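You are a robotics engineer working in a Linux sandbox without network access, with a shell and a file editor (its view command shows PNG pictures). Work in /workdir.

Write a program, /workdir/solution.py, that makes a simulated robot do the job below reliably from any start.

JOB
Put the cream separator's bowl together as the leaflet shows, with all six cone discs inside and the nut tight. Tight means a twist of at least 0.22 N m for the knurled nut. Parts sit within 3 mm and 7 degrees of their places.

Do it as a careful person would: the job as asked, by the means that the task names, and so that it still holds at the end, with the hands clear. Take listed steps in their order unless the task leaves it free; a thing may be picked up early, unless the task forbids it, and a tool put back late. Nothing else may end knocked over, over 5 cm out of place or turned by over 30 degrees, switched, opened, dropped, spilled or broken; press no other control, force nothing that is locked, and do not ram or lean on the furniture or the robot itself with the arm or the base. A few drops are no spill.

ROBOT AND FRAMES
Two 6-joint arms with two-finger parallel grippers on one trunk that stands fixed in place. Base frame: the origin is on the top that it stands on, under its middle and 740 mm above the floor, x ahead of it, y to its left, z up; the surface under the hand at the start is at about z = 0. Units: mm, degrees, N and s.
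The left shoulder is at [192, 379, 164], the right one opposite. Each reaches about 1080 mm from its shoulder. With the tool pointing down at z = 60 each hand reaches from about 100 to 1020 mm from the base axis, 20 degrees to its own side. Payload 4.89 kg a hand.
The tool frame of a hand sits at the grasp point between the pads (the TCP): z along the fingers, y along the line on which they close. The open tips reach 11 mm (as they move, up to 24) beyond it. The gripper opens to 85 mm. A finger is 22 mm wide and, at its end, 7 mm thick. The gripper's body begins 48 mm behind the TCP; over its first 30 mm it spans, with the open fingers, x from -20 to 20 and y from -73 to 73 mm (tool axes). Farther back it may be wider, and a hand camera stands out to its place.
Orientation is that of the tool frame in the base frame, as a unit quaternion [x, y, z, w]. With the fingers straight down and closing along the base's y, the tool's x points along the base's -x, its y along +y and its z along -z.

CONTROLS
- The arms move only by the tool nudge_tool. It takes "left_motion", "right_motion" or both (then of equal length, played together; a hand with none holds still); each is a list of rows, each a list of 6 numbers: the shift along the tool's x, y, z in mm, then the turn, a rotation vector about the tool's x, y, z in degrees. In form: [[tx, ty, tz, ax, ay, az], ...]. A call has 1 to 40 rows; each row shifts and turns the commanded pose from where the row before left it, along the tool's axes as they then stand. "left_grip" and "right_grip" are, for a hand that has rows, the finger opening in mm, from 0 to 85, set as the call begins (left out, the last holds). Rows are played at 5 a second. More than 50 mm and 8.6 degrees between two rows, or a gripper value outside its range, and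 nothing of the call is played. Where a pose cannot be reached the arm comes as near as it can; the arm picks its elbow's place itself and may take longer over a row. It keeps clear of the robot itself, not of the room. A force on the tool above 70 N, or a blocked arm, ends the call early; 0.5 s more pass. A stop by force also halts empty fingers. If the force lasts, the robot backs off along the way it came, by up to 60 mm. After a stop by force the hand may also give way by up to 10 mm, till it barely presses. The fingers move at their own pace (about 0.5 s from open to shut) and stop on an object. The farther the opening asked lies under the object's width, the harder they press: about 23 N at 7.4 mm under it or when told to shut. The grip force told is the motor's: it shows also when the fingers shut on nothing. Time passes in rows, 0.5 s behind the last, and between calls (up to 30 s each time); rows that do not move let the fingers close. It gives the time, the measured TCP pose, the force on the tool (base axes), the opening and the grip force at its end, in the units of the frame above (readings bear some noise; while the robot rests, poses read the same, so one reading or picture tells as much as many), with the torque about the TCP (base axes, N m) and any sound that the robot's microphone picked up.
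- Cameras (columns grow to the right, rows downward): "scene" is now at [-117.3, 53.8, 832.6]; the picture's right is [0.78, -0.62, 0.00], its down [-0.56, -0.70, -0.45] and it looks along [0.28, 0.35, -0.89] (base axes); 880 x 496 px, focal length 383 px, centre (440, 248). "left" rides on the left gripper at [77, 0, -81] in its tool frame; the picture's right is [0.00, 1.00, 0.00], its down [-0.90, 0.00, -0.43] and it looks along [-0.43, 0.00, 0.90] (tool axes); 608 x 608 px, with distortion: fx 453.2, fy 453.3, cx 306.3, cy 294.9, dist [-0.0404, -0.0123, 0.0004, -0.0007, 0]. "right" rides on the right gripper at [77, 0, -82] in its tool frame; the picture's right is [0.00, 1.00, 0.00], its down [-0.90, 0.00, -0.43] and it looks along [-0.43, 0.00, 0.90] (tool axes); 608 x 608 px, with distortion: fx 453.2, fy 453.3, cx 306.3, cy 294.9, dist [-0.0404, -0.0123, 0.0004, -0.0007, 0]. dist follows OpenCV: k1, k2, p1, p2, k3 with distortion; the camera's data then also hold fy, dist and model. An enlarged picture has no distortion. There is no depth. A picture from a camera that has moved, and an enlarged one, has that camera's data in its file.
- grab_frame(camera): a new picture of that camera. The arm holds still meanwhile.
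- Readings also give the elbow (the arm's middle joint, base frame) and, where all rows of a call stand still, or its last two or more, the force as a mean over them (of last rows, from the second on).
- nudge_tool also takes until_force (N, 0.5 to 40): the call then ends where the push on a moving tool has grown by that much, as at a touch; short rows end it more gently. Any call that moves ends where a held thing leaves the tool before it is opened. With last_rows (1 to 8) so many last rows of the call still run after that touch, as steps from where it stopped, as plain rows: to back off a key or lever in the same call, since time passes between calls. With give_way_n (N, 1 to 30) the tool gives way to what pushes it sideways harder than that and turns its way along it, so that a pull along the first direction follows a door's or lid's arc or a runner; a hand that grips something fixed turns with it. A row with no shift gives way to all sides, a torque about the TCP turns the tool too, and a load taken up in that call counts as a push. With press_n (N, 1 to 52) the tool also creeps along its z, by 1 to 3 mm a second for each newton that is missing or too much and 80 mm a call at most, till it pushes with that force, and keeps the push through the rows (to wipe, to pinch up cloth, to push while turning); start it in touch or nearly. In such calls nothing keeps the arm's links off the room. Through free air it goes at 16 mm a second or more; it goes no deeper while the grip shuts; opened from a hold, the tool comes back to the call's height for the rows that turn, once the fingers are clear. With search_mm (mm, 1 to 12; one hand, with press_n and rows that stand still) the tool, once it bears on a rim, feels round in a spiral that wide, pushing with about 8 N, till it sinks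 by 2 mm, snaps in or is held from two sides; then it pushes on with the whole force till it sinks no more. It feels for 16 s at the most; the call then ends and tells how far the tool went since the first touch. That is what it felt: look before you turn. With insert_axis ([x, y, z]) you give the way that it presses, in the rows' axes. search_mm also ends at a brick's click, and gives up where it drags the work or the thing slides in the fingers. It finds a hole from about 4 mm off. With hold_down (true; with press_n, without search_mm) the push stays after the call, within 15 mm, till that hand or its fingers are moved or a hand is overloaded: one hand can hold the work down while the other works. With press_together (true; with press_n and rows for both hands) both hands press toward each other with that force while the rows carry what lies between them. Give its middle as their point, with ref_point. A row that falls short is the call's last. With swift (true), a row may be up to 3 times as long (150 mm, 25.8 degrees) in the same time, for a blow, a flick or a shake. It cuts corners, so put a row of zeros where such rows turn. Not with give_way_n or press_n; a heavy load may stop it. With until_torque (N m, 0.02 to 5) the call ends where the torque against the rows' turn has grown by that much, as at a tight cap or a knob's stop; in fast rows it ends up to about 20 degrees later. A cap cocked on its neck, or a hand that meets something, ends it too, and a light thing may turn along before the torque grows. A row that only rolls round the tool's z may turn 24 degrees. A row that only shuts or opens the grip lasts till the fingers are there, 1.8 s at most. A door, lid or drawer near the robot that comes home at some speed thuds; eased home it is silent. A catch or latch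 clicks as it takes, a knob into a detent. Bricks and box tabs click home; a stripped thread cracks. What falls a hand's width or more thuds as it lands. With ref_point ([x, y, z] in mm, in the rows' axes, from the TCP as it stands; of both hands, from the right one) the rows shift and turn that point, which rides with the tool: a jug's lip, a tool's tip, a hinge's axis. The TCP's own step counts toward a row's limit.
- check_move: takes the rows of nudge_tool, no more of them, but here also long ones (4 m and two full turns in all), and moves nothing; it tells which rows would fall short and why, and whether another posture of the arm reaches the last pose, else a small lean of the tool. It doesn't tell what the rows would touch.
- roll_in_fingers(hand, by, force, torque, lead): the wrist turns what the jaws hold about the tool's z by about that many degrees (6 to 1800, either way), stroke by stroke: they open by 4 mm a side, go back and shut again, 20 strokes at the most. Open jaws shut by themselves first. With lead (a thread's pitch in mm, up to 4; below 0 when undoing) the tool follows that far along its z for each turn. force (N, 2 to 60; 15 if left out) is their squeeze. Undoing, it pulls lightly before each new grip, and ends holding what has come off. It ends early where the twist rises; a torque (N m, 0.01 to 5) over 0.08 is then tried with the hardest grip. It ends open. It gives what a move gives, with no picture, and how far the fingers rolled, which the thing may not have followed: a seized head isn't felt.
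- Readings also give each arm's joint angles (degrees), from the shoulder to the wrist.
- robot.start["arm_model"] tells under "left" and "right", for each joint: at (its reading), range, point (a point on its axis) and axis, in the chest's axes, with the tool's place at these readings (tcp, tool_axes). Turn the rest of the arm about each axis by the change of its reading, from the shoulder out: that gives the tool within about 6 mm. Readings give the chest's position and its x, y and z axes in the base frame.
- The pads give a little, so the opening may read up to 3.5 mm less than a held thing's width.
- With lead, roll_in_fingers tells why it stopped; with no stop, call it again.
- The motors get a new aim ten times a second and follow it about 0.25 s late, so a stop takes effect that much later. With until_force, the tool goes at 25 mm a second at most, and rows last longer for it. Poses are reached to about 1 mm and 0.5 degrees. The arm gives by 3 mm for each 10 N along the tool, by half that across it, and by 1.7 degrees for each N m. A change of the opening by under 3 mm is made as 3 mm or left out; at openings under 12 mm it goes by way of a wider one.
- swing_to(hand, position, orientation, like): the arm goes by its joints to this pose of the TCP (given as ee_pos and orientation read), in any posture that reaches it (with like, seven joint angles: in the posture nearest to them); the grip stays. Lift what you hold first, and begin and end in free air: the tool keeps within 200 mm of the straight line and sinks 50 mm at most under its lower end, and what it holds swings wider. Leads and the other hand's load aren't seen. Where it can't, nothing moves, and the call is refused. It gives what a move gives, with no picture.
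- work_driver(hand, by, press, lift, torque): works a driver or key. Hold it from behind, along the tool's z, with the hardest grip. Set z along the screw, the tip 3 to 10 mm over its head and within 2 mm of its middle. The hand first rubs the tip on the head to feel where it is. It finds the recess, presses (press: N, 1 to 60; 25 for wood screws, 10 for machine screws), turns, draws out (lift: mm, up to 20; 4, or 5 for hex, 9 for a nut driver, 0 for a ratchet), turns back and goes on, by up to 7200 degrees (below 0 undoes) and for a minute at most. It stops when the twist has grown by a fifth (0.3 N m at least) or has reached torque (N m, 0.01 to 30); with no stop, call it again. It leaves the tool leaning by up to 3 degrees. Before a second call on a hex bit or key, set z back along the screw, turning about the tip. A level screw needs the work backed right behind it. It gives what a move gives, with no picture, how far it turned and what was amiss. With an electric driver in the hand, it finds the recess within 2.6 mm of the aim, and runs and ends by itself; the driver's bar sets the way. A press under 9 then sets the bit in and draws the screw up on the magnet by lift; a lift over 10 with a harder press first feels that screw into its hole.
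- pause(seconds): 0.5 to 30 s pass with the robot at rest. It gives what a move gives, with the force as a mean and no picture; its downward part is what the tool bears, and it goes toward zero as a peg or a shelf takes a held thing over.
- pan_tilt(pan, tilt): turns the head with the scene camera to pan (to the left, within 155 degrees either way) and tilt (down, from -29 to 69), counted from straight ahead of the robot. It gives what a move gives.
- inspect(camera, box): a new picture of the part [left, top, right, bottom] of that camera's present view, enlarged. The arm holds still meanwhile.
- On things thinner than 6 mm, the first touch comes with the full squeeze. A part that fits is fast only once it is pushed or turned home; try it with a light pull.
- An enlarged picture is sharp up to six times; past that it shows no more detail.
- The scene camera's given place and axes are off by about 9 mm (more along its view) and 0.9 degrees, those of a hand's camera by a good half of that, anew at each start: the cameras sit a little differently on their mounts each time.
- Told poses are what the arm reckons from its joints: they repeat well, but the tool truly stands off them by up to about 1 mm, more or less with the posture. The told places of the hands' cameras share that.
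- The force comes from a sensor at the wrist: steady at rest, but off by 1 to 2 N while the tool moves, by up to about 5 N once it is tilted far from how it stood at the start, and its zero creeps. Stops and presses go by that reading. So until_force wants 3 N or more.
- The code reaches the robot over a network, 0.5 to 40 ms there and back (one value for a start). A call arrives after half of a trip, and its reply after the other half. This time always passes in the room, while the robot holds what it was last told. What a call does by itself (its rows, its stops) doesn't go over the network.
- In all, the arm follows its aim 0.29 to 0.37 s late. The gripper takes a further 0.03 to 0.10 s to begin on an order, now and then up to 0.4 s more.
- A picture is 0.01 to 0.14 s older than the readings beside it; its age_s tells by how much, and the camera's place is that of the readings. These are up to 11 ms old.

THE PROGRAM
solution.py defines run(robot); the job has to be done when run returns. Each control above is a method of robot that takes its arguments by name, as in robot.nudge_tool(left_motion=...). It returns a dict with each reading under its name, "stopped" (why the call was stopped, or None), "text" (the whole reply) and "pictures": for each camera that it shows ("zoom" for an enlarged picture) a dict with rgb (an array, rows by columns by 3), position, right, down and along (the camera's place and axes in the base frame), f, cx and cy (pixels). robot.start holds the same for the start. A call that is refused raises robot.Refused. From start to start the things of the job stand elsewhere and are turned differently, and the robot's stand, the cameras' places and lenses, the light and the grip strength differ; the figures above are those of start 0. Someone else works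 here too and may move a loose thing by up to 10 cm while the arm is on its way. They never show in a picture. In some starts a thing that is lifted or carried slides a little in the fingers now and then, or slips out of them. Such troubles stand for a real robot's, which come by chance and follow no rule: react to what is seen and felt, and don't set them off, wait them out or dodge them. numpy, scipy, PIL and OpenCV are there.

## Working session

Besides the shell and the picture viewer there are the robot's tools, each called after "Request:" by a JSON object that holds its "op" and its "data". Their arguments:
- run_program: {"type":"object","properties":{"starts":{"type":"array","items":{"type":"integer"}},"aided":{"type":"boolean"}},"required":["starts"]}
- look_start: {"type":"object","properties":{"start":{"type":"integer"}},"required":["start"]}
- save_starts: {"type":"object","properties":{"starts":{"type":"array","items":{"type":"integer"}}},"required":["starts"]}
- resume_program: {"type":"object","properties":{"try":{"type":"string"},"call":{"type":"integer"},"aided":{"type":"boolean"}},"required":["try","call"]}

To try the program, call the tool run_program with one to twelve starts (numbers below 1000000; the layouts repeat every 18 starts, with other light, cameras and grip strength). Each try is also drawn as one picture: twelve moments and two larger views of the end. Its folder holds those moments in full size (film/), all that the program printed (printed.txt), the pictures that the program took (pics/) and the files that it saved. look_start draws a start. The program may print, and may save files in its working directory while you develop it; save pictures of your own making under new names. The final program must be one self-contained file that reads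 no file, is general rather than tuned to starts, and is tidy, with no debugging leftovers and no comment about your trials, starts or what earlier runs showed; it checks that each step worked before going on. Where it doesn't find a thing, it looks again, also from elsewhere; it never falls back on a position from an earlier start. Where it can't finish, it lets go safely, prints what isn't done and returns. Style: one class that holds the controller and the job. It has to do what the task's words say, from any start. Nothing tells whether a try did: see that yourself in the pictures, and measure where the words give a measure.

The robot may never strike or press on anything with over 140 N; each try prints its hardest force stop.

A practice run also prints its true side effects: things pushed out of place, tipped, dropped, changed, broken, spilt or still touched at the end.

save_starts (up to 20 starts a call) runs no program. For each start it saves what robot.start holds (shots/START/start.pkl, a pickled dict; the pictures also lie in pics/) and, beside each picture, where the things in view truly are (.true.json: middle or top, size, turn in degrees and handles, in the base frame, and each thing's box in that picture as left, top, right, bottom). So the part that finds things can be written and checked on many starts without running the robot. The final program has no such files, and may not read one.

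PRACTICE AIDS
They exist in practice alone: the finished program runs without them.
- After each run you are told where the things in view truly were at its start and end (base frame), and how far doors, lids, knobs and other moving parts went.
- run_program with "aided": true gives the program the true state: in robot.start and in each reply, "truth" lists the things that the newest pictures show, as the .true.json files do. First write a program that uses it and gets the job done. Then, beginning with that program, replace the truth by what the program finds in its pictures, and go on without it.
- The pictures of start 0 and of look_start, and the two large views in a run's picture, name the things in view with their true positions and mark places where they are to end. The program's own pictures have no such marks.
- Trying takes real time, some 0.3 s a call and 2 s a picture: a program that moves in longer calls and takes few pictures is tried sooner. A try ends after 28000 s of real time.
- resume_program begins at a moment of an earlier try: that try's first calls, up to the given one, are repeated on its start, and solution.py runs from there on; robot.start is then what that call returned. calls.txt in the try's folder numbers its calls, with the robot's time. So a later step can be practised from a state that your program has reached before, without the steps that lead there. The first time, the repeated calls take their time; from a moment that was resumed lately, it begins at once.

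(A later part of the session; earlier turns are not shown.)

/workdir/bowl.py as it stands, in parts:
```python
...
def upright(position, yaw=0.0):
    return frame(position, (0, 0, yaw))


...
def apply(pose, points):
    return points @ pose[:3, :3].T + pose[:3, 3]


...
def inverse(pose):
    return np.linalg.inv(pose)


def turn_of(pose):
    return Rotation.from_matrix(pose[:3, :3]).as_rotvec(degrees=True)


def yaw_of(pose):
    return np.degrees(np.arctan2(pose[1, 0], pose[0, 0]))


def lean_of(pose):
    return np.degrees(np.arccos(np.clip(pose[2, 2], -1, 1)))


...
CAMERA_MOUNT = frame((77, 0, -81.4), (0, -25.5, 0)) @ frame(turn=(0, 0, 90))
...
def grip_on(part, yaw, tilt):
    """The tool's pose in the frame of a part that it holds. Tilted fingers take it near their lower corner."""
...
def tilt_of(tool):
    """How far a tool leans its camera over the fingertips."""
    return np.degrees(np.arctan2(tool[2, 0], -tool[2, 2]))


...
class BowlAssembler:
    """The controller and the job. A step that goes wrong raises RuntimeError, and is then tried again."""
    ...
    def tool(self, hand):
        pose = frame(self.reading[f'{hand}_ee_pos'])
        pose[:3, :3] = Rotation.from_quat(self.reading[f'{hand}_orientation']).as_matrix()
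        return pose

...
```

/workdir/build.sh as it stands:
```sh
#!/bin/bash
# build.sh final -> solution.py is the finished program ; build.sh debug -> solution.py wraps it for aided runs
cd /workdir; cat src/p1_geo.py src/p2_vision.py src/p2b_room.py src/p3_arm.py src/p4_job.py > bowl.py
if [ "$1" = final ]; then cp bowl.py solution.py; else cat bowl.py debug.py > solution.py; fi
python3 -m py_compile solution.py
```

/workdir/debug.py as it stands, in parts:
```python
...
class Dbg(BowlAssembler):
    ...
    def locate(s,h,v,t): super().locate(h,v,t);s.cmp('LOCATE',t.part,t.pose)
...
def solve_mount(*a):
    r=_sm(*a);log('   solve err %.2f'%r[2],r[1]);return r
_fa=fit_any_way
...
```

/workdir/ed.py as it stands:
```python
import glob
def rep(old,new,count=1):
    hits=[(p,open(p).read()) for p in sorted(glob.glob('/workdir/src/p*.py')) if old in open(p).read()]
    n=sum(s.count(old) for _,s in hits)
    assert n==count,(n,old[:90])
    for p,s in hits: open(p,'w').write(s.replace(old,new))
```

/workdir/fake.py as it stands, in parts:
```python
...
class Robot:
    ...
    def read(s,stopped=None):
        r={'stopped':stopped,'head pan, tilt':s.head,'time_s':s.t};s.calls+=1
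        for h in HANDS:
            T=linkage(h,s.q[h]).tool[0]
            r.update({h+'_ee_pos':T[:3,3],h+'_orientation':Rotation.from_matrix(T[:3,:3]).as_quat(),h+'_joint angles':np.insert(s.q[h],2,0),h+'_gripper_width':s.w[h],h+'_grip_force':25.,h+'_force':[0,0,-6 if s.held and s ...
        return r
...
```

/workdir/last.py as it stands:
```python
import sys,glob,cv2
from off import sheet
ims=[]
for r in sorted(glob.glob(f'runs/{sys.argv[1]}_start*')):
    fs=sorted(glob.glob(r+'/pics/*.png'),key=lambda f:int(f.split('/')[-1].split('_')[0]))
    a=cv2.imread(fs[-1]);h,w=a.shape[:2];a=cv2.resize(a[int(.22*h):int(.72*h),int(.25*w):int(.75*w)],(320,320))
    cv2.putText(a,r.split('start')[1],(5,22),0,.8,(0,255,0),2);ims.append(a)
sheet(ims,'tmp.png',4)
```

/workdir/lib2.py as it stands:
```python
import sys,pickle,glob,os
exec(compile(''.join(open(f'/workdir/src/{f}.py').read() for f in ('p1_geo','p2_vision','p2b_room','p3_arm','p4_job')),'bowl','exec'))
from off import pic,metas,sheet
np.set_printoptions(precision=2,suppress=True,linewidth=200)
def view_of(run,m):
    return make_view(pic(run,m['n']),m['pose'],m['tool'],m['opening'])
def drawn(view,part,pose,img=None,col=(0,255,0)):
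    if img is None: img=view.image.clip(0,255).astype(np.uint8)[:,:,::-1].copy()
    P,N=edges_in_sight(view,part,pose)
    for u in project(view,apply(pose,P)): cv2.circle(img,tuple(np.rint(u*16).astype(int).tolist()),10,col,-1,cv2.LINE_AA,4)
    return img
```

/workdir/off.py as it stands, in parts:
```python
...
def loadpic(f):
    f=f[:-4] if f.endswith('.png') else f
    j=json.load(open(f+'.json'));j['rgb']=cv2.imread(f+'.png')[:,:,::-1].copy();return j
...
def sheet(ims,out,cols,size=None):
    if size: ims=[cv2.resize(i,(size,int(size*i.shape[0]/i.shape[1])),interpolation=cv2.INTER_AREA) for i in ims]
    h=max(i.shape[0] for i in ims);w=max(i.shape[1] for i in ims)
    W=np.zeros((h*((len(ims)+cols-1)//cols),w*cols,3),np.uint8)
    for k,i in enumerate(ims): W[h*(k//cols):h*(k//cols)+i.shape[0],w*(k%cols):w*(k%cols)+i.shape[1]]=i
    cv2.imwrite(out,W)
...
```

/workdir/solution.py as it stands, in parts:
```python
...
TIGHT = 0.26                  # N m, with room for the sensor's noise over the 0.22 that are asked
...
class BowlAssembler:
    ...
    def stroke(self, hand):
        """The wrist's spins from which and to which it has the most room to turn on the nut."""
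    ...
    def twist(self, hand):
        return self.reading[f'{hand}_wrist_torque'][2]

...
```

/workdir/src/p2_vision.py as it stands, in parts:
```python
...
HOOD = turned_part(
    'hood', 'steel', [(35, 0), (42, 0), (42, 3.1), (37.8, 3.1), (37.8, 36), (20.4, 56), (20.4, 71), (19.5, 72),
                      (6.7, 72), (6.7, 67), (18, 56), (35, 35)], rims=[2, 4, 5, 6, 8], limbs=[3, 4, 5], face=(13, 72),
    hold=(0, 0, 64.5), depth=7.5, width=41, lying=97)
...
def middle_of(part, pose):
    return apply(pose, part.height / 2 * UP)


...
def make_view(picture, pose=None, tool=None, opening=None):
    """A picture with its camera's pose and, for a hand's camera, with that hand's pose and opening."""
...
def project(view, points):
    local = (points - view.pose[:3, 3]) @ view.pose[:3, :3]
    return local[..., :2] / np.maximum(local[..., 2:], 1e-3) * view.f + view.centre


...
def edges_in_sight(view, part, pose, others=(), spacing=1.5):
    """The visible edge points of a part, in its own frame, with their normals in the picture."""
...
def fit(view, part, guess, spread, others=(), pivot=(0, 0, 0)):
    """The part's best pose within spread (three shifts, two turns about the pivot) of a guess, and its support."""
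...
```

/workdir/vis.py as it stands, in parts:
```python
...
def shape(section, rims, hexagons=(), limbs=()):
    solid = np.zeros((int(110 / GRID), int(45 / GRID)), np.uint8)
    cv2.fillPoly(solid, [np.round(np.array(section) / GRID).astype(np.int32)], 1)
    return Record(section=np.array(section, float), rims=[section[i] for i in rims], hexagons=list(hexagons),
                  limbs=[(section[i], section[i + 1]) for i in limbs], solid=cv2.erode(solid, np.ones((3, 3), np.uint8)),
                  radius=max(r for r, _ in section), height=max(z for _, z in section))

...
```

View /workdir/tmp.png

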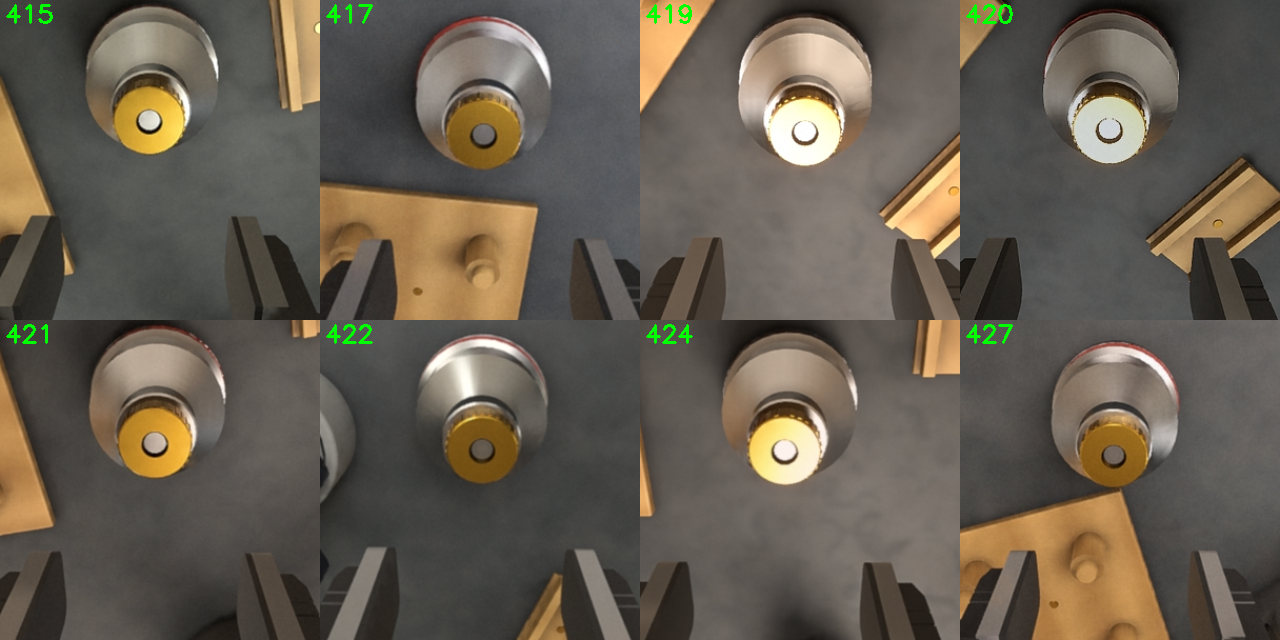

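View /workdir/tmp2.png

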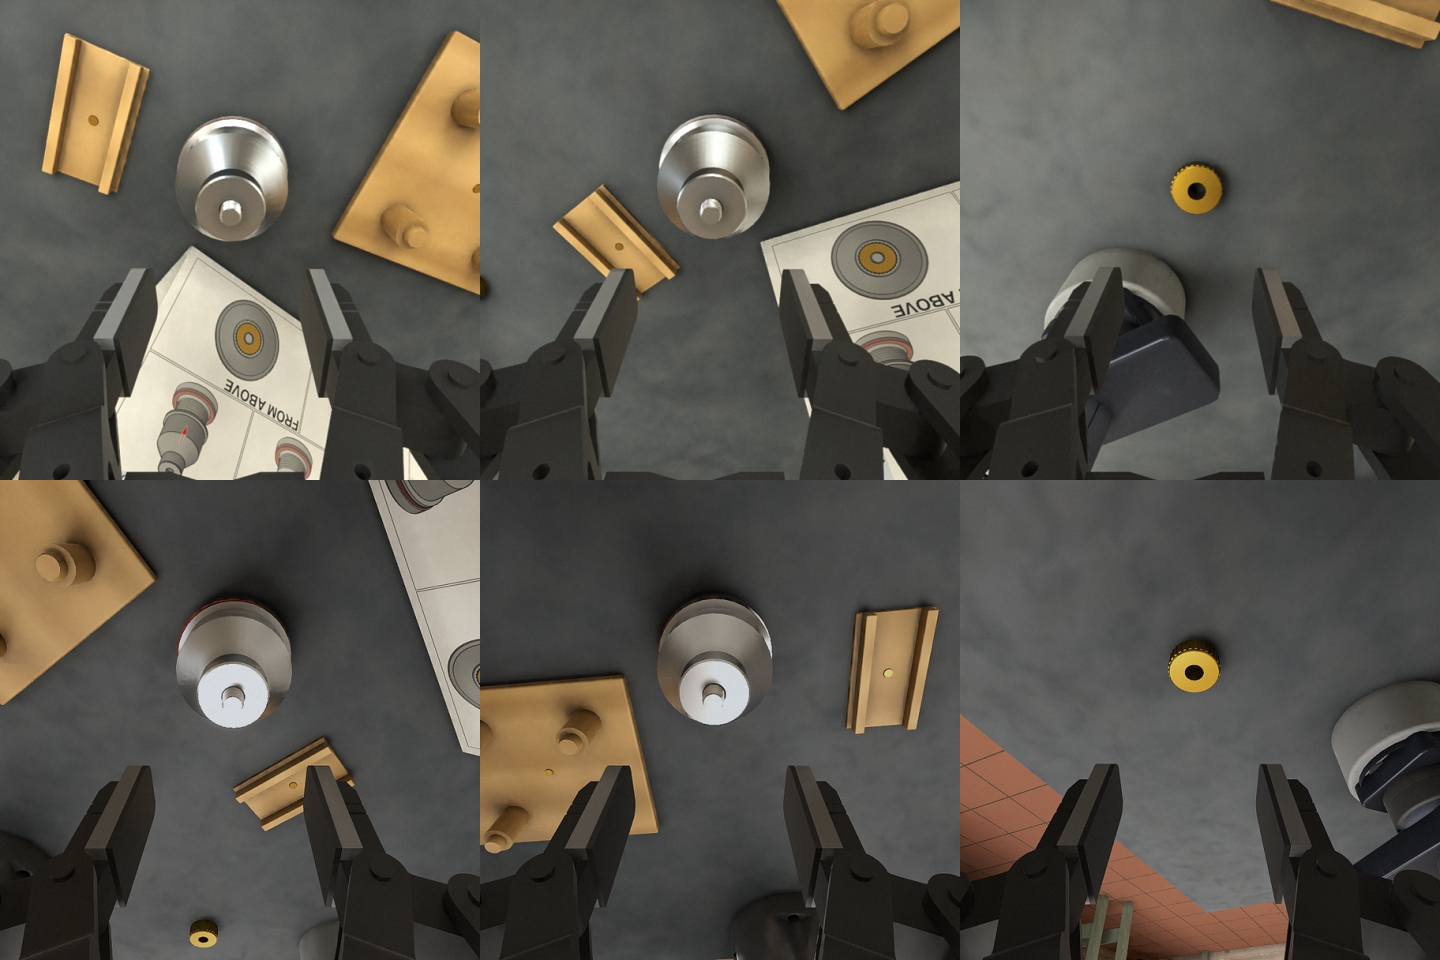

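```bash
cd /workdir && cat > t_hood.py <<'E'
from lib2 import *
from off import loadpic,sheet
ims=[]
for r,n in ((415,209),(415,215),(420,229),(420,234)):
    p=loadpic(f'runs/041_start{r}/pics/{n}_zoom');cam=make_view(p).pose;tool=cam@inverse(CAMERA_MOUNT)
    v=make_view(p,cam,tool,39)
    g=tool@inverse(grip_on(HOOD,0,0))
    pose,s=fit(v,HOOD,g,(3,3,3,7,7),pivot=grip_on(HOOD,0,0)[:3,3])
    rel=inverse(g)@pose
    print(r,n,'hole offset',apply(rel,np.array([0,0,70.]))-[0,0,70],'foot',rel[:3,3],'lean',round(lean_of(rel),1),round(s,2))
    a=v.image.clip(0,255).astype(np.uint8)[:,:,::-1].copy()
    P,_=edges_in_sight(v,HOOD,pose)
    for q in project(v,apply(pose,P)): cv2.circle(a,tuple(q.round().astype(int).tolist()),1,(0,255,0),-1)
    ims.append(a)
sheet(ims,'tmp.png',2)
E
python3 t_hood.py; grep -l "hood stuck" runs/*/printed.txt runs/*/log.txt 2>/dev/null | wc -l; grep -h "stuck" runs/0[23]*/log.txt runs/04*/printed.txt 2>/dev/null | sed 's/.*the \([a-z ]*\) stuck \([0-9]*\).*/\1 \2/' | sort | uniq -c
```

```text
415 209 hole offset [-4.36 -4.75 -1.31] foot [-4.65 -5.16 -1.31] lean 0.4 0.92
415 215 hole offset [-4.1  -4.86 -0.24] foot [-9.65 -4.39 -0.02] lean 4.6 0.91
420 229 hole offset [-2.66 -4.28  5.3 ] foot [-3.   -4.39  5.31] lean 0.3 0.94
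420 234 hole offset [-2.66 -4.29  5.33] foot [-2.97 -4.49  5.33] lean 0.3 0.92
6
      1 cone disc 11
      1 cone disc 13
      4 cone disc 6
      1 disc carrier 62
      1 disc carrier 64
      1 disc carrier 65
      1 disc carrier 66
      2 disc carrier 78
      2 hood 11
      2 hood 17
      1 hood 19
      2 sealing ring 26
      2 sealing ring 27
      1 sealing ring 28
      1 sealing ring 41
      1 sealing ring 47
```

View /workdir/tmp.png

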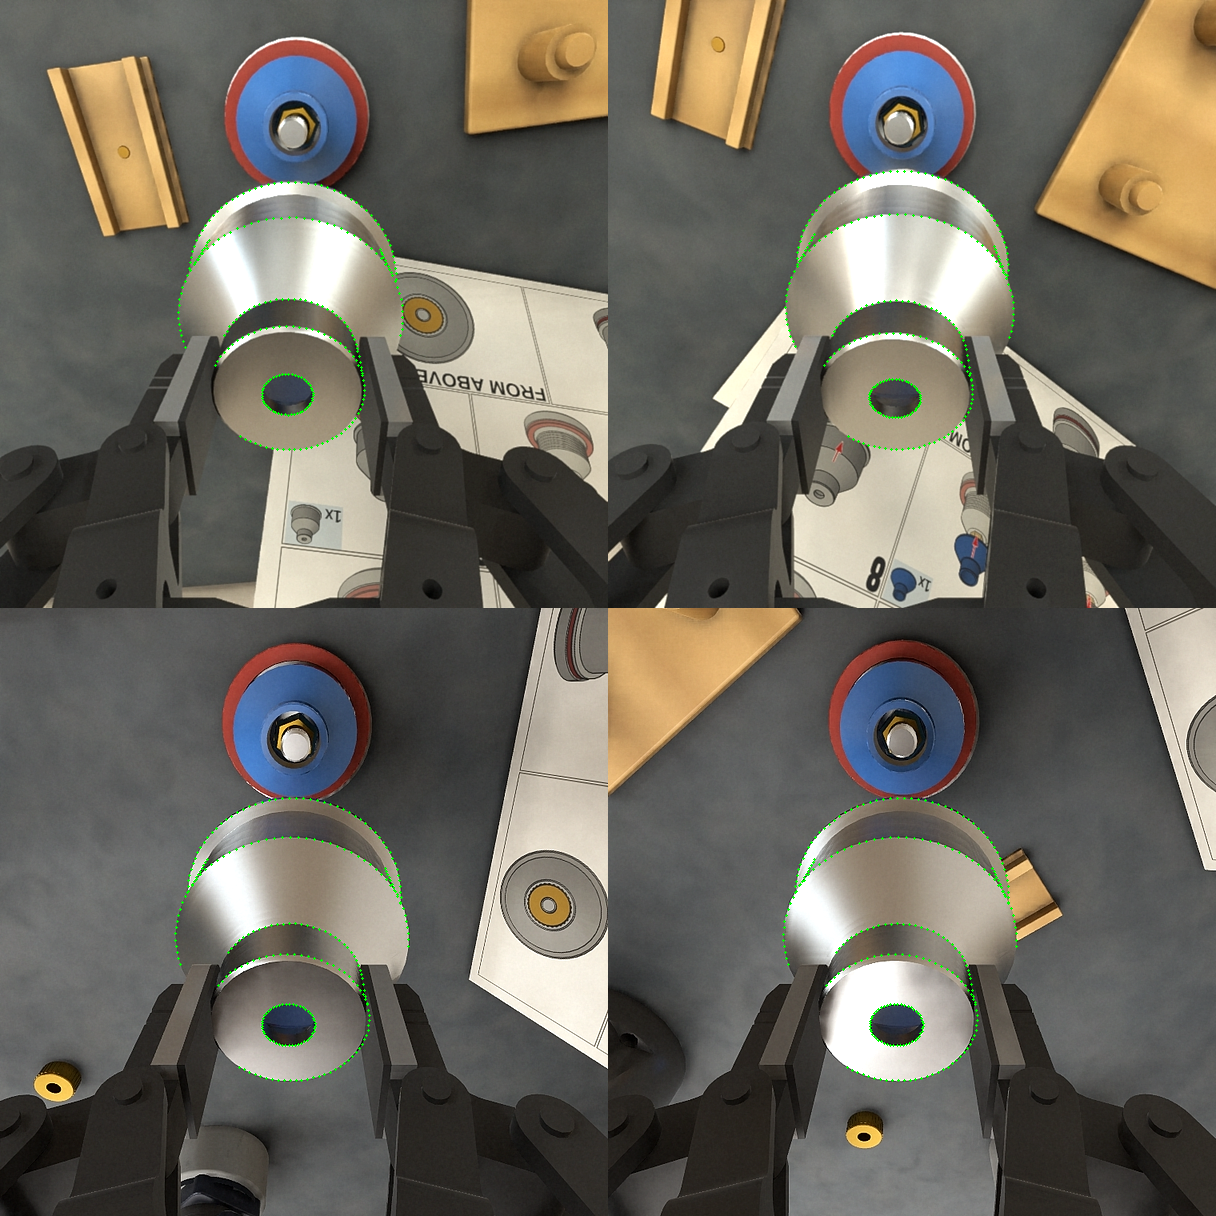

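```bash
cd /workdir && cat > e3.py <<'E'
from ed import rep
rep("first, tight = self.stroke(hand)[0], 0\n","first, twists = self.stroke(hand)[0], []\n")
rep("""            tight += clear and self.twist(hand) - zero > TIGHT
            if tight == 2:
""","""            if clear and self.twist(hand) - zero > TIGHT:
                twists.append(self.twist(hand) - zero)
            if len(twists) == 2:
                print(f'The nut was tightened with {twists[0]:.2f} and {twists[1]:.2f} N m.')
""")
E
python3 e3.py && ./build.sh final && awk 'length>120' solution.py; python3 -c "import ast;ast.parse(open('solution.py').read())" && sed -n '/def tighten_nut/,/did not come tight/p' solution.py && rm -rf old/src_042 && cp -r src old/src_042 && timeout 300 python3 fake.py 1 2 | cut -c1-200
```

```text
    def tighten_nut(self, hand):
        """Twists the nut by its flats. The bowl would turn along too soon, so the hand also presses it to the bench,
        with a share of the grip's force. A twist counts if the fingers, which creep down the nut, are still clear
        of the hood; two of them have to be tight."""
        first, twists = self.stroke(hand)[0], []
        for share in (0.55, 0.62, 0.68, 0.5, 0.6, 0.7):
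            zero = self.regrip_nut(hand, self.find_flats(hand, first), self.nut_foot + 7)
            press = min(share * self.reading[f'{hand}_grip_force'], 18)
            turns = [self.aim[hand] @ frame(turn=angle * UP) for angle in (0, 0, 0, 0, 4, 8, 10)]
            if self.nudge(hand, turns, press_n=press):
                raise RuntimeError('the fingers slid off the nut')
            clear = self.tool(hand)[2, 3] - tip_reach(NUT.width) > self.nut_foot + 0.8
            if clear and self.twist(hand) - zero > TIGHT:
                twists.append(self.twist(hand) - zero)
            if len(twists) == 2:
                print(f'The nut was tightened with {twists[0]:.2f} and {twists[1]:.2f} N m.')
                self.set_fingers(hand, NUT.width + 12)
                self.draw_up(hand)
                return
        raise RuntimeError('the nut did not come tight')
The nut was tightened with 0.40 and 0.40 N m.
The bowl is together and the nut is tight.
== L2 seed1 done 11 sim 402 calls 276 cpu 11 ? R:seal R:disc R:cone R:cone R:cone R:cone R:cone R:cone R:top R:hood R:nut ['hood[ 323. -244.]->[ 237. -266.]@2']
```

Request:
{"op": "run_program", "data": {"starts": [423,425,426,428,414,418,430,431], "aided": false}}

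```text
start 423: the program ran to its end; ended at 602 s after 317 calls; force stops 0; side effects: none; picture: runs/042_start423/film.png
truly, at the start (base frame, mm): separator bowl base middle [341.0, 196.0, 52.0], turned -112.0 degrees; cone disc middle [345.0, 382.0, 36.0], turned -135.0 degrees; cone disc middle [413.0, 450.0, 36.0], turned -124.0 degrees; cone disc middle [481.0, 518.0, 36.0], turned -113.0 degrees; cone disc middle [413.0, 314.0, 36.0], turned -102.0 degrees; cone disc middle [481.0, 382.0, 36.0], turned -91.0 degrees; cone disc middle [549.0, 450.0, 36.0], turned -80.0 degrees; disc carrier middle [114.0, 157.0, 25.0], turned -35.0 degrees; top disc middle [15.0, 216.0, 17.0], turned 37.0 degrees; sealing ring middle [247.0, 120.0, 17.0], turned -135.0 degrees; bowl hood middle [223.0, 301.0, 36.0], turned -151.0 degrees; knurled nut middle [101.0, 49.0, 8.0], turned -157.0 degrees; leaflet middle [562.0, 82.0, 133.0], turned -131.0 degrees
truly, at the end (base frame, mm): separator bowl base middle [362.0, 202.0, 52.0], turned -105.0 degrees; cone disc middle [362.0, 202.0, 43.0], turned -144.0 degrees; cone disc middle [362.0, 202.0, 51.0], turned -143.0 degrees; cone disc middle [362.0, 202.0, 55.0], turned 157.0 degrees; cone disc middle [362.0, 202.0, 35.0], turned -83.0 degrees; cone disc middle [362.0, 202.0, 39.0], turned -84.0 degrees; cone disc middle [362.0, 202.0, 47.0], turned 157.0 degrees; sealing ring middle [361.0, 201.0, 16.0], turned -101.0 degrees; bowl hood middle [362.0, 201.0, 55.0], turned 126.0 degrees; knurled nut middle [362.0, 202.0, 98.0], turned -43.0 degrees; leaflet middle [562.0, 82.0, 133.0], turned -131.0 degrees
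Step 1: the base is no longer where it was seen.
The nut was tightened with 0.34 and 0.32 N m.
The bowl is together and the nut is tight.

start 425: the program ran to its end; ended at 701 s after 331 calls; force stops 0; side effects: none; picture: runs/042_start425/film.png
truly, at the start (base frame, mm): separator bowl base middle [310.0, 240.0, 52.0], turned 28.0 degrees; cone disc middle [345.0, 382.0, 36.0], turned -135.0 degrees; cone disc middle [413.0, 450.0, 36.0], turned -124.0 degrees; cone disc middle [481.0, 518.0, 36.0], turned -113.0 degrees; cone disc middle [413.0, 314.0, 36.0], turned -102.0 degrees; cone disc middle [481.0, 382.0, 36.0], turned -91.0 degrees; cone disc middle [549.0, 450.0, 36.0], turned -80.0 degrees; disc carrier middle [188.0, 310.0, 25.0], turned 105.0 degrees; top disc middle [133.0, 76.0, 17.0], turned -117.0 degrees; sealing ring middle [247.0, 120.0, 17.0], turned -135.0 degrees; bowl hood middle [257.0, -69.0, 36.0], turned -109.0 degrees; knurled nut middle [164.0, 225.0, 8.0], turned 19.0 degrees; leaflet middle [574.0, 120.0, 133.0], turned -130.0 degrees
truly, at the end (base frame, mm): separator bowl base middle [342.0, 184.0, 52.0], turned -11.0 degrees; cone disc middle [343.0, 183.0, 51.0], turned 156.0 degrees; cone disc middle [343.0, 183.0, 55.0], turned 156.0 degrees; cone disc middle [343.0, 183.0, 43.0], turned -24.0 degrees; cone disc middle [343.0, 183.0, 47.0], turned -142.0 degrees; sealing ring middle [342.0, 184.0, 16.0], turned 156.0 degrees; bowl hood middle [342.0, 184.0, 55.0], turned -103.0 degrees; knurled nut middle [342.0, 184.0, 98.0], turned -126.0 degrees; leaflet middle [574.0, 120.0, 133.0], turned -130.0 degrees
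Step 1: the fingers shut on 12 mm, not on the sealing ring.
Step 1: the base is no longer where it was seen.
The nut was tightened with 0.39 and 0.42 N m.
The bowl is together and the nut is tight.

start 426: the program ran to its end; ended at 613 s after 304 calls; force stops 0; side effects: none; picture: runs/042_start426/film.png
truly, at the start (base frame, mm): separator bowl base middle [290.0, 284.0, 52.0], turned -131.0 degrees; cone disc middle [345.0, 382.0, 36.0], turned -135.0 degrees; cone disc middle [413.0, 450.0, 36.0], turned -124.0 degrees; cone disc middle [481.0, 518.0, 36.0], turned -113.0 degrees; cone disc middle [413.0, 314.0, 36.0], turned -102.0 degrees; cone disc middle [481.0, 382.0, 36.0], turned -91.0 degrees; cone disc middle [549.0, 450.0, 36.0], turned -80.0 degrees; disc carrier middle [141.0, 253.0, 25.0], turned -73.0 degrees; top disc middle [349.0, 175.0, 17.0], turned -154.0 degrees; sealing ring middle [247.0, 120.0, 17.0], turned -135.0 degrees; bowl hood middle [161.0, -13.0, 36.0], turned 92.0 degrees; leaflet middle [506.0, 54.0, 133.0], turned -139.0 degrees
truly, at the end (base frame, mm): separator bowl base middle [291.0, 284.0, 52.0], turned 170.0 degrees; cone disc middle [291.0, 284.0, 39.0], turned -178.0 degrees; cone disc middle [291.0, 284.0, 47.0], turned 180.0 degrees; cone disc middle [291.0, 284.0, 51.0], turned 120.0 degrees; cone disc middle [291.0, 285.0, 35.0], turned 122.0 degrees; cone disc middle [291.0, 284.0, 43.0], turned -59.0 degrees; cone disc middle [291.0, 284.0, 55.0], turned -178.0 degrees; sealing ring middle [290.0, 284.0, 16.0], turned -51.0 degrees; bowl hood middle [290.0, 285.0, 55.0], turned 63.0 degrees; knurled nut middle [291.0, 284.0, 98.0], turned 127.0 degrees; leaflet middle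 [506.0, 54.0, 133.0], turned -139.0 degrees
The nut was tightened with 0.40 and 0.40 N m.
The bowl is together and the nut is tight.

start 428: the program ran to its end; ended at 675 s after 341 calls; force stops 0; side effects: none; picture: runs/042_start428/film.png
truly, at the start (base frame, mm): separator bowl base middle [315.0, 231.0, 52.0], turned 73.0 degrees; cone disc middle [345.0, 382.0, 36.0], turned -135.0 degrees; cone disc middle [413.0, 450.0, 36.0], turned -124.0 degrees; cone disc middle [481.0, 518.0, 36.0], turned -113.0 degrees; cone disc middle [413.0, 314.0, 36.0], turned -102.0 degrees; cone disc middle [481.0, 382.0, 36.0], turned -91.0 degrees; cone disc middle [549.0, 450.0, 36.0], turned -80.0 degrees; top disc middle [102.0, 296.0, 17.0], turned 45.0 degrees; sealing ring middle [247.0, 120.0, 17.0], turned -135.0 degrees; bowl hood middle [230.0, -44.0, 36.0], turned -92.0 degrees; knurled nut middle [20.0, 258.0, 8.0], turned -148.0 degrees; leaflet middle [567.0, 139.0, 133.0], turned -130.0 degrees
truly, at the end (base frame, mm): separator bowl base middle [315.0, 232.0, 52.0], turned 37.0 degrees; cone disc middle [316.0, 233.0, 35.0], turned 71.0 degrees; cone disc middle [315.0, 233.0, 47.0], turned -108.0 degrees; cone disc middle [315.0, 233.0, 55.0], turned -170.0 degrees; cone disc middle [315.0, 233.0, 39.0], turned -110.0 degrees; cone disc middle [315.0, 232.0, 43.0], turned 10.0 degrees; cone disc middle [315.0, 233.0, 51.0], turned -170.0 degrees; sealing ring middle [315.0, 232.0, 16.0], turned 153.0 degrees; bowl hood middle [315.0, 232.0, 55.0], turned 27.0 degrees; knurled nut middle [315.0, 232.0, 98.0], turned 43.0 degrees; leaflet middle [567.0, 139.0, 133.0], turned -130.0 degrees
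Step 5: the views of the hood do not agree.
Step 5: the views of the hood do not agree.
Step 5: the views of the hood do not agree.
The nut was tightened with 0.30 and 0.31 N m.
The bowl is together and the nut is tight.

start 414: the program ran to its end; ended at 547 s after 275 calls; force stops 0; side effects: none; picture: runs/042_start414/film.png
truly, at the start (base frame, mm): cone disc middle [345.0, 382.0, 36.0], turned -135.0 degrees; cone disc middle [413.0, 450.0, 36.0], turned -124.0 degrees; cone disc middle [481.0, 518.0, 36.0], turned -113.0 degrees; cone disc middle [413.0, 314.0, 36.0], turned -102.0 degrees; cone disc middle [481.0, 382.0, 36.0], turned -91.0 degrees; cone disc middle [549.0, 450.0, 36.0], turned -80.0 degrees; disc carrier middle [134.0, 245.0, 25.0], turned -168.0 degrees; top disc middle [259.0, 308.0, 17.0], turned 35.0 degrees; sealing ring middle [247.0, 120.0, 17.0], turned -135.0 degrees; bowl hood middle [52.0, 127.0, 36.0], turned -164.0 degrees; knurled nut middle [170.0, 46.0, 8.0], turned -113.0 degrees; leaflet middle [534.0, 48.0, 133.0], turned -150.0 degrees
truly, at the end (base frame, mm): separator bowl base middle [310.0, 485.0, 52.0], turned 103.0 degrees; cone disc middle [310.0, 484.0, 35.0], turned 139.0 degrees; cone disc middle [310.0, 484.0, 39.0], turned 18.0 degrees; cone disc middle [311.0, 485.0, 43.0], turned -103.0 degrees; cone disc middle [311.0, 484.0, 47.0], turned -103.0 degrees; cone disc middle [311.0, 485.0, 55.0], turned -42.0 degrees; bowl hood middle [310.0, 485.0, 55.0], turned -27.0 degrees; knurled nut middle [310.0, 485.0, 98.0], turned -81.0 degrees; leaflet middle [534.0, 48.0, 133.0], turned -150.0 degrees
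The nut was tightened with 0.42 and 0.37 N m.
The bowl is together and the nut is tight.

start 418: the program ran to its end; ended at 674 s after 327 calls; force stops 0; side effects: none; picture: runs/042_start418/film.png
truly, at the start (base frame, mm): separator bowl base middle [140.0, 316.0, 52.0], turned 85.0 degrees; cone disc middle [345.0, 382.0, 36.0], turned -135.0 degrees; cone disc middle [413.0, 450.0, 36.0], turned -124.0 degrees; cone disc middle [481.0, 518.0, 36.0], turned -113.0 degrees; cone disc middle [413.0, 314.0, 36.0], turned -102.0 degrees; cone disc middle [481.0, 382.0, 36.0], turned -91.0 degrees; cone disc middle [549.0, 450.0, 36.0], turned -80.0 degrees; disc carrier middle [352.0, 157.0, 25.0], turned -45.0 degrees; top disc middle [129.0, 10.0, 17.0], turned 152.0 degrees; sealing ring middle [247.0, 118.0, 17.0], turned -133.0 degrees; bowl hood middle [81.0, 112.0, 36.0], turned 111.0 degrees; knurled nut middle [297.0, 205.0, 8.0], turned 75.0 degrees; leaflet middle [554.0, 81.0, 133.0], turned -125.0 degrees
truly, at the end (base frame, mm): separator bowl base middle [221.0, -21.0, 52.0], turned -145.0 degrees; cone disc middle [221.0, -21.0, 39.0], turned -154.0 degrees; cone disc middle [221.0, -22.0, 51.0], turned 146.0 degrees; cone disc middle [220.0, -21.0, 55.0], turned 147.0 degrees; cone disc middle [221.0, -21.0, 35.0], turned -94.0 degrees; cone disc middle [221.0, -21.0, 43.0], turned -34.0 degrees; cone disc middle [220.0, -21.0, 47.0], turned 146.0 degrees; disc carrier middle [221.0, -21.0, 49.0], turned -34.0 degrees; top disc middle [221.0, -22.0, 66.0], turned 162.0 degrees; sealing ring middle [222.0, -22.0, 16.0], turned -170.0 degrees; bowl hood middle [222.0, -21.0, 55.0], turned 152.0 degrees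; knurled nut middle [221.0, -21.0, 98.0], turned -174.0 degrees; leaflet middle [554.0, 81.0, 133.0], turned -125.0 degrees
Step 1: the fingers shut on 14 mm, not on the sealing ring.
The nut was tightened with 0.35 and 0.39 N m.
The bowl is together and the nut is tight.

start 430: the program ran to its end; ended at 648 s after 314 calls; force stops 0; side effects: none; picture: runs/042_start430/film.png
truly, at the start (base frame, mm): separator bowl base middle [232.0, 420.0, 52.0], turned -168.0 degrees; cone disc middle [345.0, 382.0, 36.0], turned -135.0 degrees; cone disc middle [413.0, 450.0, 36.0], turned -124.0 degrees; cone disc middle [481.0, 518.0, 36.0], turned -113.0 degrees; cone disc middle [413.0, 314.0, 36.0], turned -102.0 degrees; cone disc middle [481.0, 382.0, 36.0], turned -91.0 degrees; cone disc middle [549.0, 450.0, 36.0], turned -80.0 degrees; disc carrier middle [152.0, 313.0, 25.0], turned -86.0 degrees; top disc middle [289.0, 287.0, 17.0], turned -103.0 degrees; sealing ring middle [247.0, 120.0, 17.0], turned -135.0 degrees; bowl hood middle [181.0, -74.0, 36.0], turned -51.0 degrees; knurled nut middle [15.0, 278.0, 8.0], turned 152.0 degrees; leaflet middle [520.0, 85.0, 133.0], turned -129.0 degrees
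truly, at the end (base frame, mm): separator bowl base middle [360.0, 201.0, 52.0], turned 40.0 degrees; cone disc middle [361.0, 202.0, 39.0], turned -74.0 degrees; cone disc middle [361.0, 202.0, 51.0], turned -136.0 degrees; cone disc middle [361.0, 202.0, 55.0], turned 164.0 degrees; cone disc middle [361.0, 202.0, 35.0], turned -74.0 degrees; cone disc middle [361.0, 202.0, 43.0], turned -75.0 degrees; cone disc middle [361.0, 202.0, 47.0], turned -135.0 degrees; top disc middle [361.0, 201.0, 66.0], turned -59.0 degrees; sealing ring middle [361.0, 201.0, 16.0], turned 26.0 degrees; bowl hood middle [360.0, 201.0, 55.0], turned -174.0 degrees; knurled nut middle [360.0, 201.0, 98.0], turned 2.0 degrees; leaflet middle [520.0, 85.0, 133.0], turned -129.0 degrees
The nut was tightened with 0.39 and 0.43 N m.
The bowl is together and the nut is tight.

start 431: the program ran to its end; ended at 605 s after 308 calls; force stops 0; side effects: none; picture: runs/042_start431/film.png
truly, at the start (base frame, mm): separator bowl base middle [157.0, 283.0, 52.0], turned -150.0 degrees; cone disc middle [310.0, 346.0, 36.0], turned -135.0 degrees; cone disc middle [378.0, 414.0, 36.0], turned -124.0 degrees; cone disc middle [445.0, 482.0, 36.0], turned -113.0 degrees; cone disc middle [378.0, 279.0, 36.0], turned -102.0 degrees; cone disc middle [445.0, 346.0, 36.0], turned -91.0 degrees; cone disc middle [513.0, 414.0, 36.0], turned -80.0 degrees; disc carrier middle [248.0, 217.0, 25.0], turned 96.0 degrees; top disc middle [101.0, 137.0, 17.0], turned 13.0 degrees; sealing ring middle [212.0, 85.0, 17.0], turned -135.0 degrees; bowl hood middle [131.0, -62.0, 36.0], turned -134.0 degrees; knurled nut middle [-26.0, 105.0, 8.0], turned -128.0 degrees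; leaflet middle [442.0, -26.0, 133.0], turned -140.0 degrees
truly, at the end (base frame, mm): separator bowl base middle [222.0, 220.0, 52.0], turned 159.0 degrees; cone disc middle [222.0, 220.0, 39.0], turned 159.0 degrees; cone disc middle [222.0, 220.0, 51.0], turned 159.0 degrees; cone disc middle [222.0, 220.0, 55.0], turned 39.0 degrees; cone disc middle [222.0, 220.0, 35.0], turned -79.0 degrees; cone disc middle [222.0, 220.0, 43.0], turned 159.0 degrees; cone disc middle [222.0, 220.0, 47.0], turned -81.0 degrees; disc carrier middle [222.0, 220.0, 49.0], turned 40.0 degrees; top disc middle [222.0, 220.0, 66.0], turned -66.0 degrees; sealing ring middle [222.0, 220.0, 16.0], turned 129.0 degrees; bowl hood middle [221.0, 221.0, 55.0], turned -143.0 degrees; knurled nut middle [222.0, 220.0, 98.0], turned 162.0 degrees; leaflet middle [442.0, -26.0, 133.0], turned -140.0 degrees
The nut was tightened with 0.40 and 0.38 N m.
The bowl is together and the nut is tight.
```

```bash
cd /workdir && python3 last.py 042; grep inspect runs/042_start428/calls.txt | awk '{printf "%s@%s ",$1,$2}'; echo; ls runs/042_start428/pics | grep -v json | tr '\n' ' '; cat > lst.py <<'E'
from lib2 import *
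from off import loadpic
r=sys.argv[1]
for f in sorted(glob.glob(f'runs/{r}/pics/*_zoom.png'),key=lambda f:int(f.split('/')[-1].split('_')[0])):
    p=loadpic(f)
    if p['rgb'].shape[0]!=p['rgb'].shape[1]: print(f.split('/')[-1],'head');continue
    t=make_view(p).pose@inverse(CAMERA_MOUNT);print(f.split('/')[-1],t[:3,3].round(),round(yaw_of(t)),round(tilt_of(t)))
E
python3 lst.py 042_start428 | sed -n 20,75p
```

```text
7@8.1 9@12.2 11@17.7 14@31.1 16@38.1 18@41.4 20@44.4 22@50.4 24@53.9 27@65.2 29@67.5 32@79.5 38@91.5 44@103.1 46@106.4 52@118.9 58@130.2 60@135.6 66@148.8 68@150.6 74@160.6 76@164.3 82@175.2 88@184.8 92@200.2 94@202.6 96@204.4 98@208.0 100@210.1 103@220.8 105@222.7 108@226.4 110@228.2 112@230.2 114@234.4 116@236.4 118@240.0 120@241.8 123@248.2 125@253.4 127@255.2 129@258.9 131@260.9 134@271.5 136@273.8 139@280.0 141@284.4 143@286.5 145@290.4 147@292.8 150@303.6 152@305.9 155@315.7 161@331.6 167@344.8 169@348.5 171@353.1 177@365.2 183@375.0 185@379.6 191@391.5 197@401.2 199@406.0 205@418.1 211@427.8 214@447.4 220@458.0 226@468.3 228@473.1 234@487.8 240@499.2 242@504.8 248@516.4 256@534.8 341@675.3 
000_left.png 000_right.png 000_scene.png 002_scene.png 004_scene.png 006_scene.png 007_zoom.png 010_zoom.png 013_zoom.png 017_zoom.png 020_zoom.png 022_zoom.png 025_zoom.png 028_zoom.png 030_zoom.png 034_zoom.png 036_zoom.png 040_zoom.png 048_zoom.png 056_zoom.png 058_zoom.png 066_zoom.png 073_zoom.png 076_zoom.png 083_zoom.png 085_zoom.png 092_zoom.png 095_zoom.png 102_zoom.png 109_zoom.png 114_zoom.png 116_zoom.png 118_zoom.png 121_zoom.png 123_zoom.png 127_zoom.png 129_zoom.png 132_zoom.png 134_zoom.png 136_zoom.png 139_zoom.png 141_zoom.png 143_zoom.png 145_zoom.png 149_zoom.png 151_zoom.png 153_zoom.png 155_zoom.png 157_zoom.png 161_zoom.png 163_zoom.png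 166_zoom.png 169_zoom.png 171_zoom.png 173_zoom.png 175_zoom.png 179_zoom.png 181_zoom.png 184_zoom.png 191_zoom.png 198_zoom.png 200_zoom.png 202_zoom.png 209_zoom.png 216_zoom.png 218_zoom.png 224_zoom.png 231_zoom.png 233_zoom.png 239_zoom.png 246_zoom.png 250_zoom.png 256_zoom.png 262_zoom.png 265_zoom.png 271_zoom.png 278_zoom.png 280_zoom.png 286_zoom.png 295_zoom.png 384_zoom.png 085_zoom.png [346. 278. 142.] -124 0
092_zoom.png [314. 230. 190.] -124 0
095_zoom.png [413. 314. 150.] -120 0
102_zoom.png [319. 288. 142.] -94 0
109_zoom.png [315. 231. 191.] -95 0
114_zoom.png [234. -48. 177.] 116 0
116_zoom.png [285. -77. 158.] 150 0
118_zoom.png [235. -49. 247.] 150 0
121_zoom.png [262.   9. 247.] -120 0
123_zoom.png [233. -41. 157.] -120 0
127_zoom.png [176. -15. 158.] -30 0
129_zoom.png [225. -43. 248.] -30 0
132_zoom.png [225. -40. 177.] -30 0
134_zoom.png [177.  -8. 157.] -30 0
136_zoom.png [225. -36. 247.] -30 0
139_zoom.png [199. -94. 247.] 60 0
141_zoom.png [227. -44. 157.] 60 0
143_zoom.png [286. -71. 158.] 150 0
145_zoom.png [236. -42. 247.] 150 0
149_zoom.png [225. -46. 177.] 30 0
151_zoom.png [283. -72. 157.] 150 0
153_zoom.png [234. -44. 247.] 150 0
155_zoom.png [259.  13. 248.] -120 0
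157_zoom.png [232. -36. 158.] -120 0
161_zoom.png [174.  -9. 156.] -30 0
163_zoom.png [223. -38. 247.] -30 0
166_zoom.png [224. -44. 177.] 30 0
169_zoom.png [283. -72. 158.] 150 0
171_zoom.png [233. -43. 248.] 150 0
173_zoom.png [260.  14. 248.] -120 0
175_zoom.png [231. -35. 157.] -120 0
179_zoom.png [174. -10. 158.] -30 0
181_zoom.png [223. -37. 248.] -30 0
184_zoom.png [483. 377. 138.] 100 0
191_zoom.png [373. 258. 128.] -155 0
198_zoom.png [316. 226. 177.] 85 0
200_zoom.png [321. 228. 177.] 145 0
202_zoom.png [420. 451. 138.] -180 0
209_zoom.png [352. 283. 129.] -125 0
216_zoom.png [319. 237. 178.] -124 0
218_zoom.png [550. 458. 138.] -90 0
224_zoom.png [367. 269. 129.] -144 0
231_zoom.png [320. 236. 177.] -144 0
233_zoom.png [483. 525. 137.] -100 0
239_zoom.png [352. 284. 129.] -124 0
246_zoom.png [319. 237. 177.] -125 0
250_zoom.png [110. 268. 150.] -70 -15
256_zoom.png [321. 269. 172.] -100 -15
262_zoom.png [315. 230. 190.] -99 0
265_zoom.png [229. -44. 180.] -110 0
271_zoom.png [271. 194. 207.] 40 0
278_zoom.png [314. 231. 190.] 41 0
280_zoom.png [ 18. 259. 150.] -80 0
286_zoom.png [262. 207. 152.] 25 0
295_zoom.png [315. 231. 235.] 88 0
384_zoom.png [314. 232. 226.] 17 0
```

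View /workdir/tmp.png

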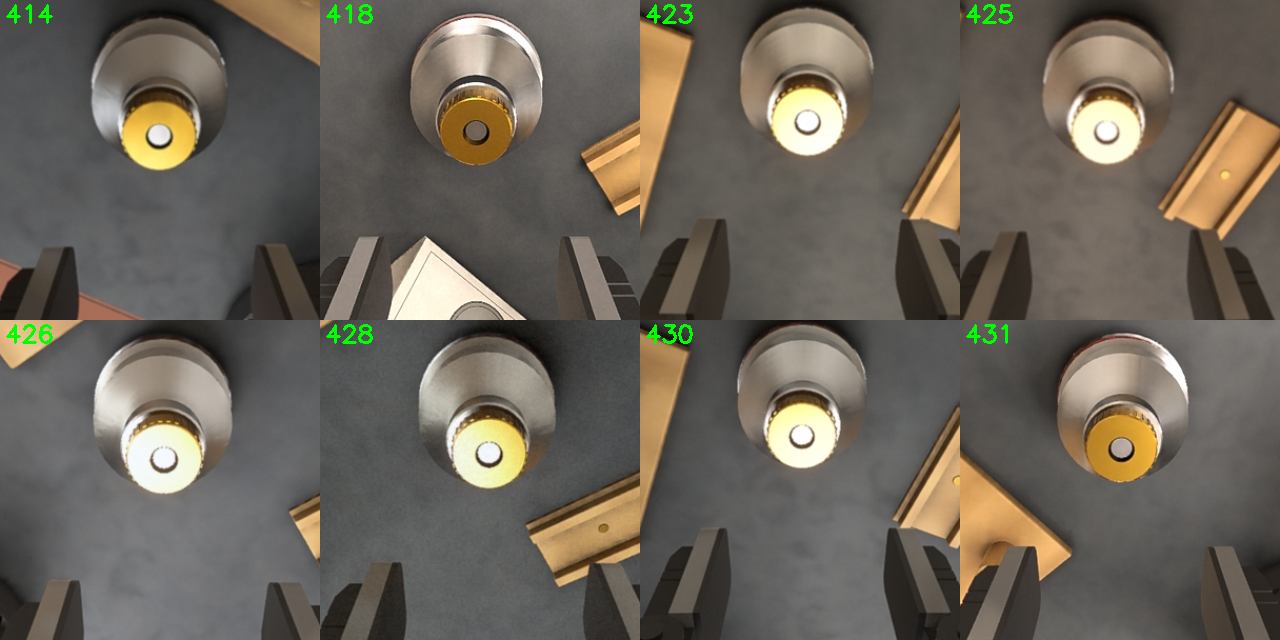

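```bash
cd /workdir && cat > t_cal.py <<'E'
from lib2 import *
from off import loadpic,sheet
r='runs/042_start428/pics/'
def V(n,opening=76):
    p=loadpic(r+'%03d_zoom'%n);cam=make_view(p).pose;tool=cam@inverse(CAMERA_MOUNT)
    return make_view(p,tool@CAMERA_MOUNT,tool,opening)
ims=[]
for ns in ((116,118,121,123,127,129),(134,136,139,141,143,145),(151,153,155,157,161,163),(169,171,173,175,179,181)):
    views=[V(n) for n in ns];part=HOOD
    poses=[]
    for v in views:
        c=Record(things=[],mounts={},lose=lambda t:print('lost'))
        t=Record(part=part,pose=upright((230,-44,0)) if not poses else poses[-1],score=1);BowlAssembler.locate(c,'left',v,t);poses.append(t.pose)
    mount=CAMERA_MOUNT
    for spread in ((8, 8, 18, 0, 0), (2, 2, 5, 0, 0)):
        s=[];sup=[]
        for i,v in enumerate(views):
            pl=apply(v.tool@mount@inverse(v.pose),poses[i][:3,3]);v.pose=v.tool@mount
            poses[i],u=fit(v,part,upright(pl,yaw_of(poses[i])),spread);s.append(apply(inverse(v.pose),poses[i][:3,3]));sup.append(u)
        mount,pl,err=solve_mount([v.tool for v in views],np.array(s))
        d=inverse(CAMERA_MOUNT)@mount
        print(ns[0],'err %.2f'%err,pl,d[:3,3],turn_of(d),np.array(sup))
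    print(np.array([apply(v.tool@mount,x)-pl for v,x in zip(views,s)]).T)
    if ns[0]==116:
        for v,p in zip(views,poses):
            a=v.image.clip(0,255).astype(np.uint8)[:,:,::-1].copy();u=project(v,middle_of(part,p)).astype(int)
            P,_=edges_in_sight(v,part,p);k=2;h=110
            a=cv2.copyMakeBorder(a,h,h,h,h,0);crop=cv2.resize(a[u[1]:u[1]+2*h,u[0]:u[0]+2*h],None,fx=k,fy=k,interpolation=cv2.INTER_CUBIC)
            for q in project(v,apply(p,P)): cv2.circle(crop,tuple(((q-u+h+.5)*k).astype(int).tolist()),1,(0,255,0),-1)
            ims.append(crop)
sheet(ims,'tmp.png',3)
E
python3 t_cal.py; grep -h "^MOUNT\|^CAL\|solve_mount" runs/0[23]*/log.txt | head -5; sed -n 36,37p debug.py; sed -n 55,57p debug.py
```

```text
lost
lost
116 err 1.72 [229.93 -42.45  -0.01] [  3.05  -1.73 -24.84] [-0.48 -0.23 -0.14] [0.74 0.44 0.71 0.81 0.7  0.76]
116 err 1.84 [229.98 -42.39  -0.01] [  3.03  -1.19 -25.16] [-0.48 -0.28 -0.11] [0.77 0.44 0.71 0.79 0.67 0.83]
[[ 1.19 -3.64  0.78  0.4  -0.06 -0.91]
 [-0.45  1.87  0.67  0.05 -0.01 -0.04]
 [-1.78 12.14 -2.6  -1.63 -2.78 -2.6 ]]
lost
134 err 0.14 [230.3  -42.75  -0.01] [  2.6    1.01 -26.4 ] [-0.01 -0.23 -0.05] [0.7  0.79 0.75 0.84 0.78 0.83]
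134 err 0.15 [230.3  -42.74  -0.01] [  2.3    1.   -26.43] [-0.02 -0.21 -0.06] [0.76 0.8  0.77 0.84 0.79 0.85]
[[ 0.08 -0.1  -0.07 -0.07  0.16 -0.09]
 [-0.03 -0.04 -0.02  0.07 -0.03  0.08]
 [ 0.02 -0.24 -0.62  0.09  0.26  0.15]]
lost
lost
151 err 1.79 [229.95 -42.33  -0.01] [  3.28  -1.6  -24.68] [-0.47 -0.25 -0.3 ] [0.78 0.43 0.73 0.74 0.76 0.79]
151 err 1.82 [230.03 -42.29  -0.01] [  3.2   -1.02 -25.07] [-0.46 -0.3  -0.27] [0.79 0.4  0.77 0.81 0.7  0.84]
[[ 1.15 -3.59  0.71  0.63 -0.1  -1.04]
 [-0.5   2.13  0.45  0.08 -0.16  0.02]
 [-2.01 11.79 -2.09 -1.48 -2.93 -2.93]]
lost
169 err 1.86 [229.88 -42.37  -0.01] [  3.12  -2.29 -24.81] [-0.6  -0.29 -0.04] [0.78 0.4  0.73 0.77 0.78 0.76]
169 err 1.98 [229.95 -42.35  -0.01] [  3.01  -1.5  -25.29] [-0.58 -0.32 -0.03] [0.77 0.39 0.78 0.79 0.62 0.81]
[[ 1.22 -3.93  0.82  0.71 -0.08 -1.11]
 [-0.54  2.34  0.49  0.24 -0.16 -0.02]
 [-1.85 12.77 -2.08 -2.11 -3.24 -3.  ]]
CALIBRATE right
MOUNT [-4.3 -5.2 -3.4] [0.13, -0.06, 0.19]
CALIBRATE right
MOUNT [-5.  -5.2 -3.6] [0.15, 0.07, 0.31]
CALIBRATE right
    def calibrate(s,h):
        log('CALIBRATE',h);super().calibrate(h);d=inverse(CAMERA_MOUNT)@s.mounts[h];log('MOUNT',d[:3,3],turn_of(d).round(2).tolist())
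def solve_mount(*a):
    r=_sm(*a);log('   solve err %.2f'%r[2],r[1]);return r
_fa=fit_any_way
```

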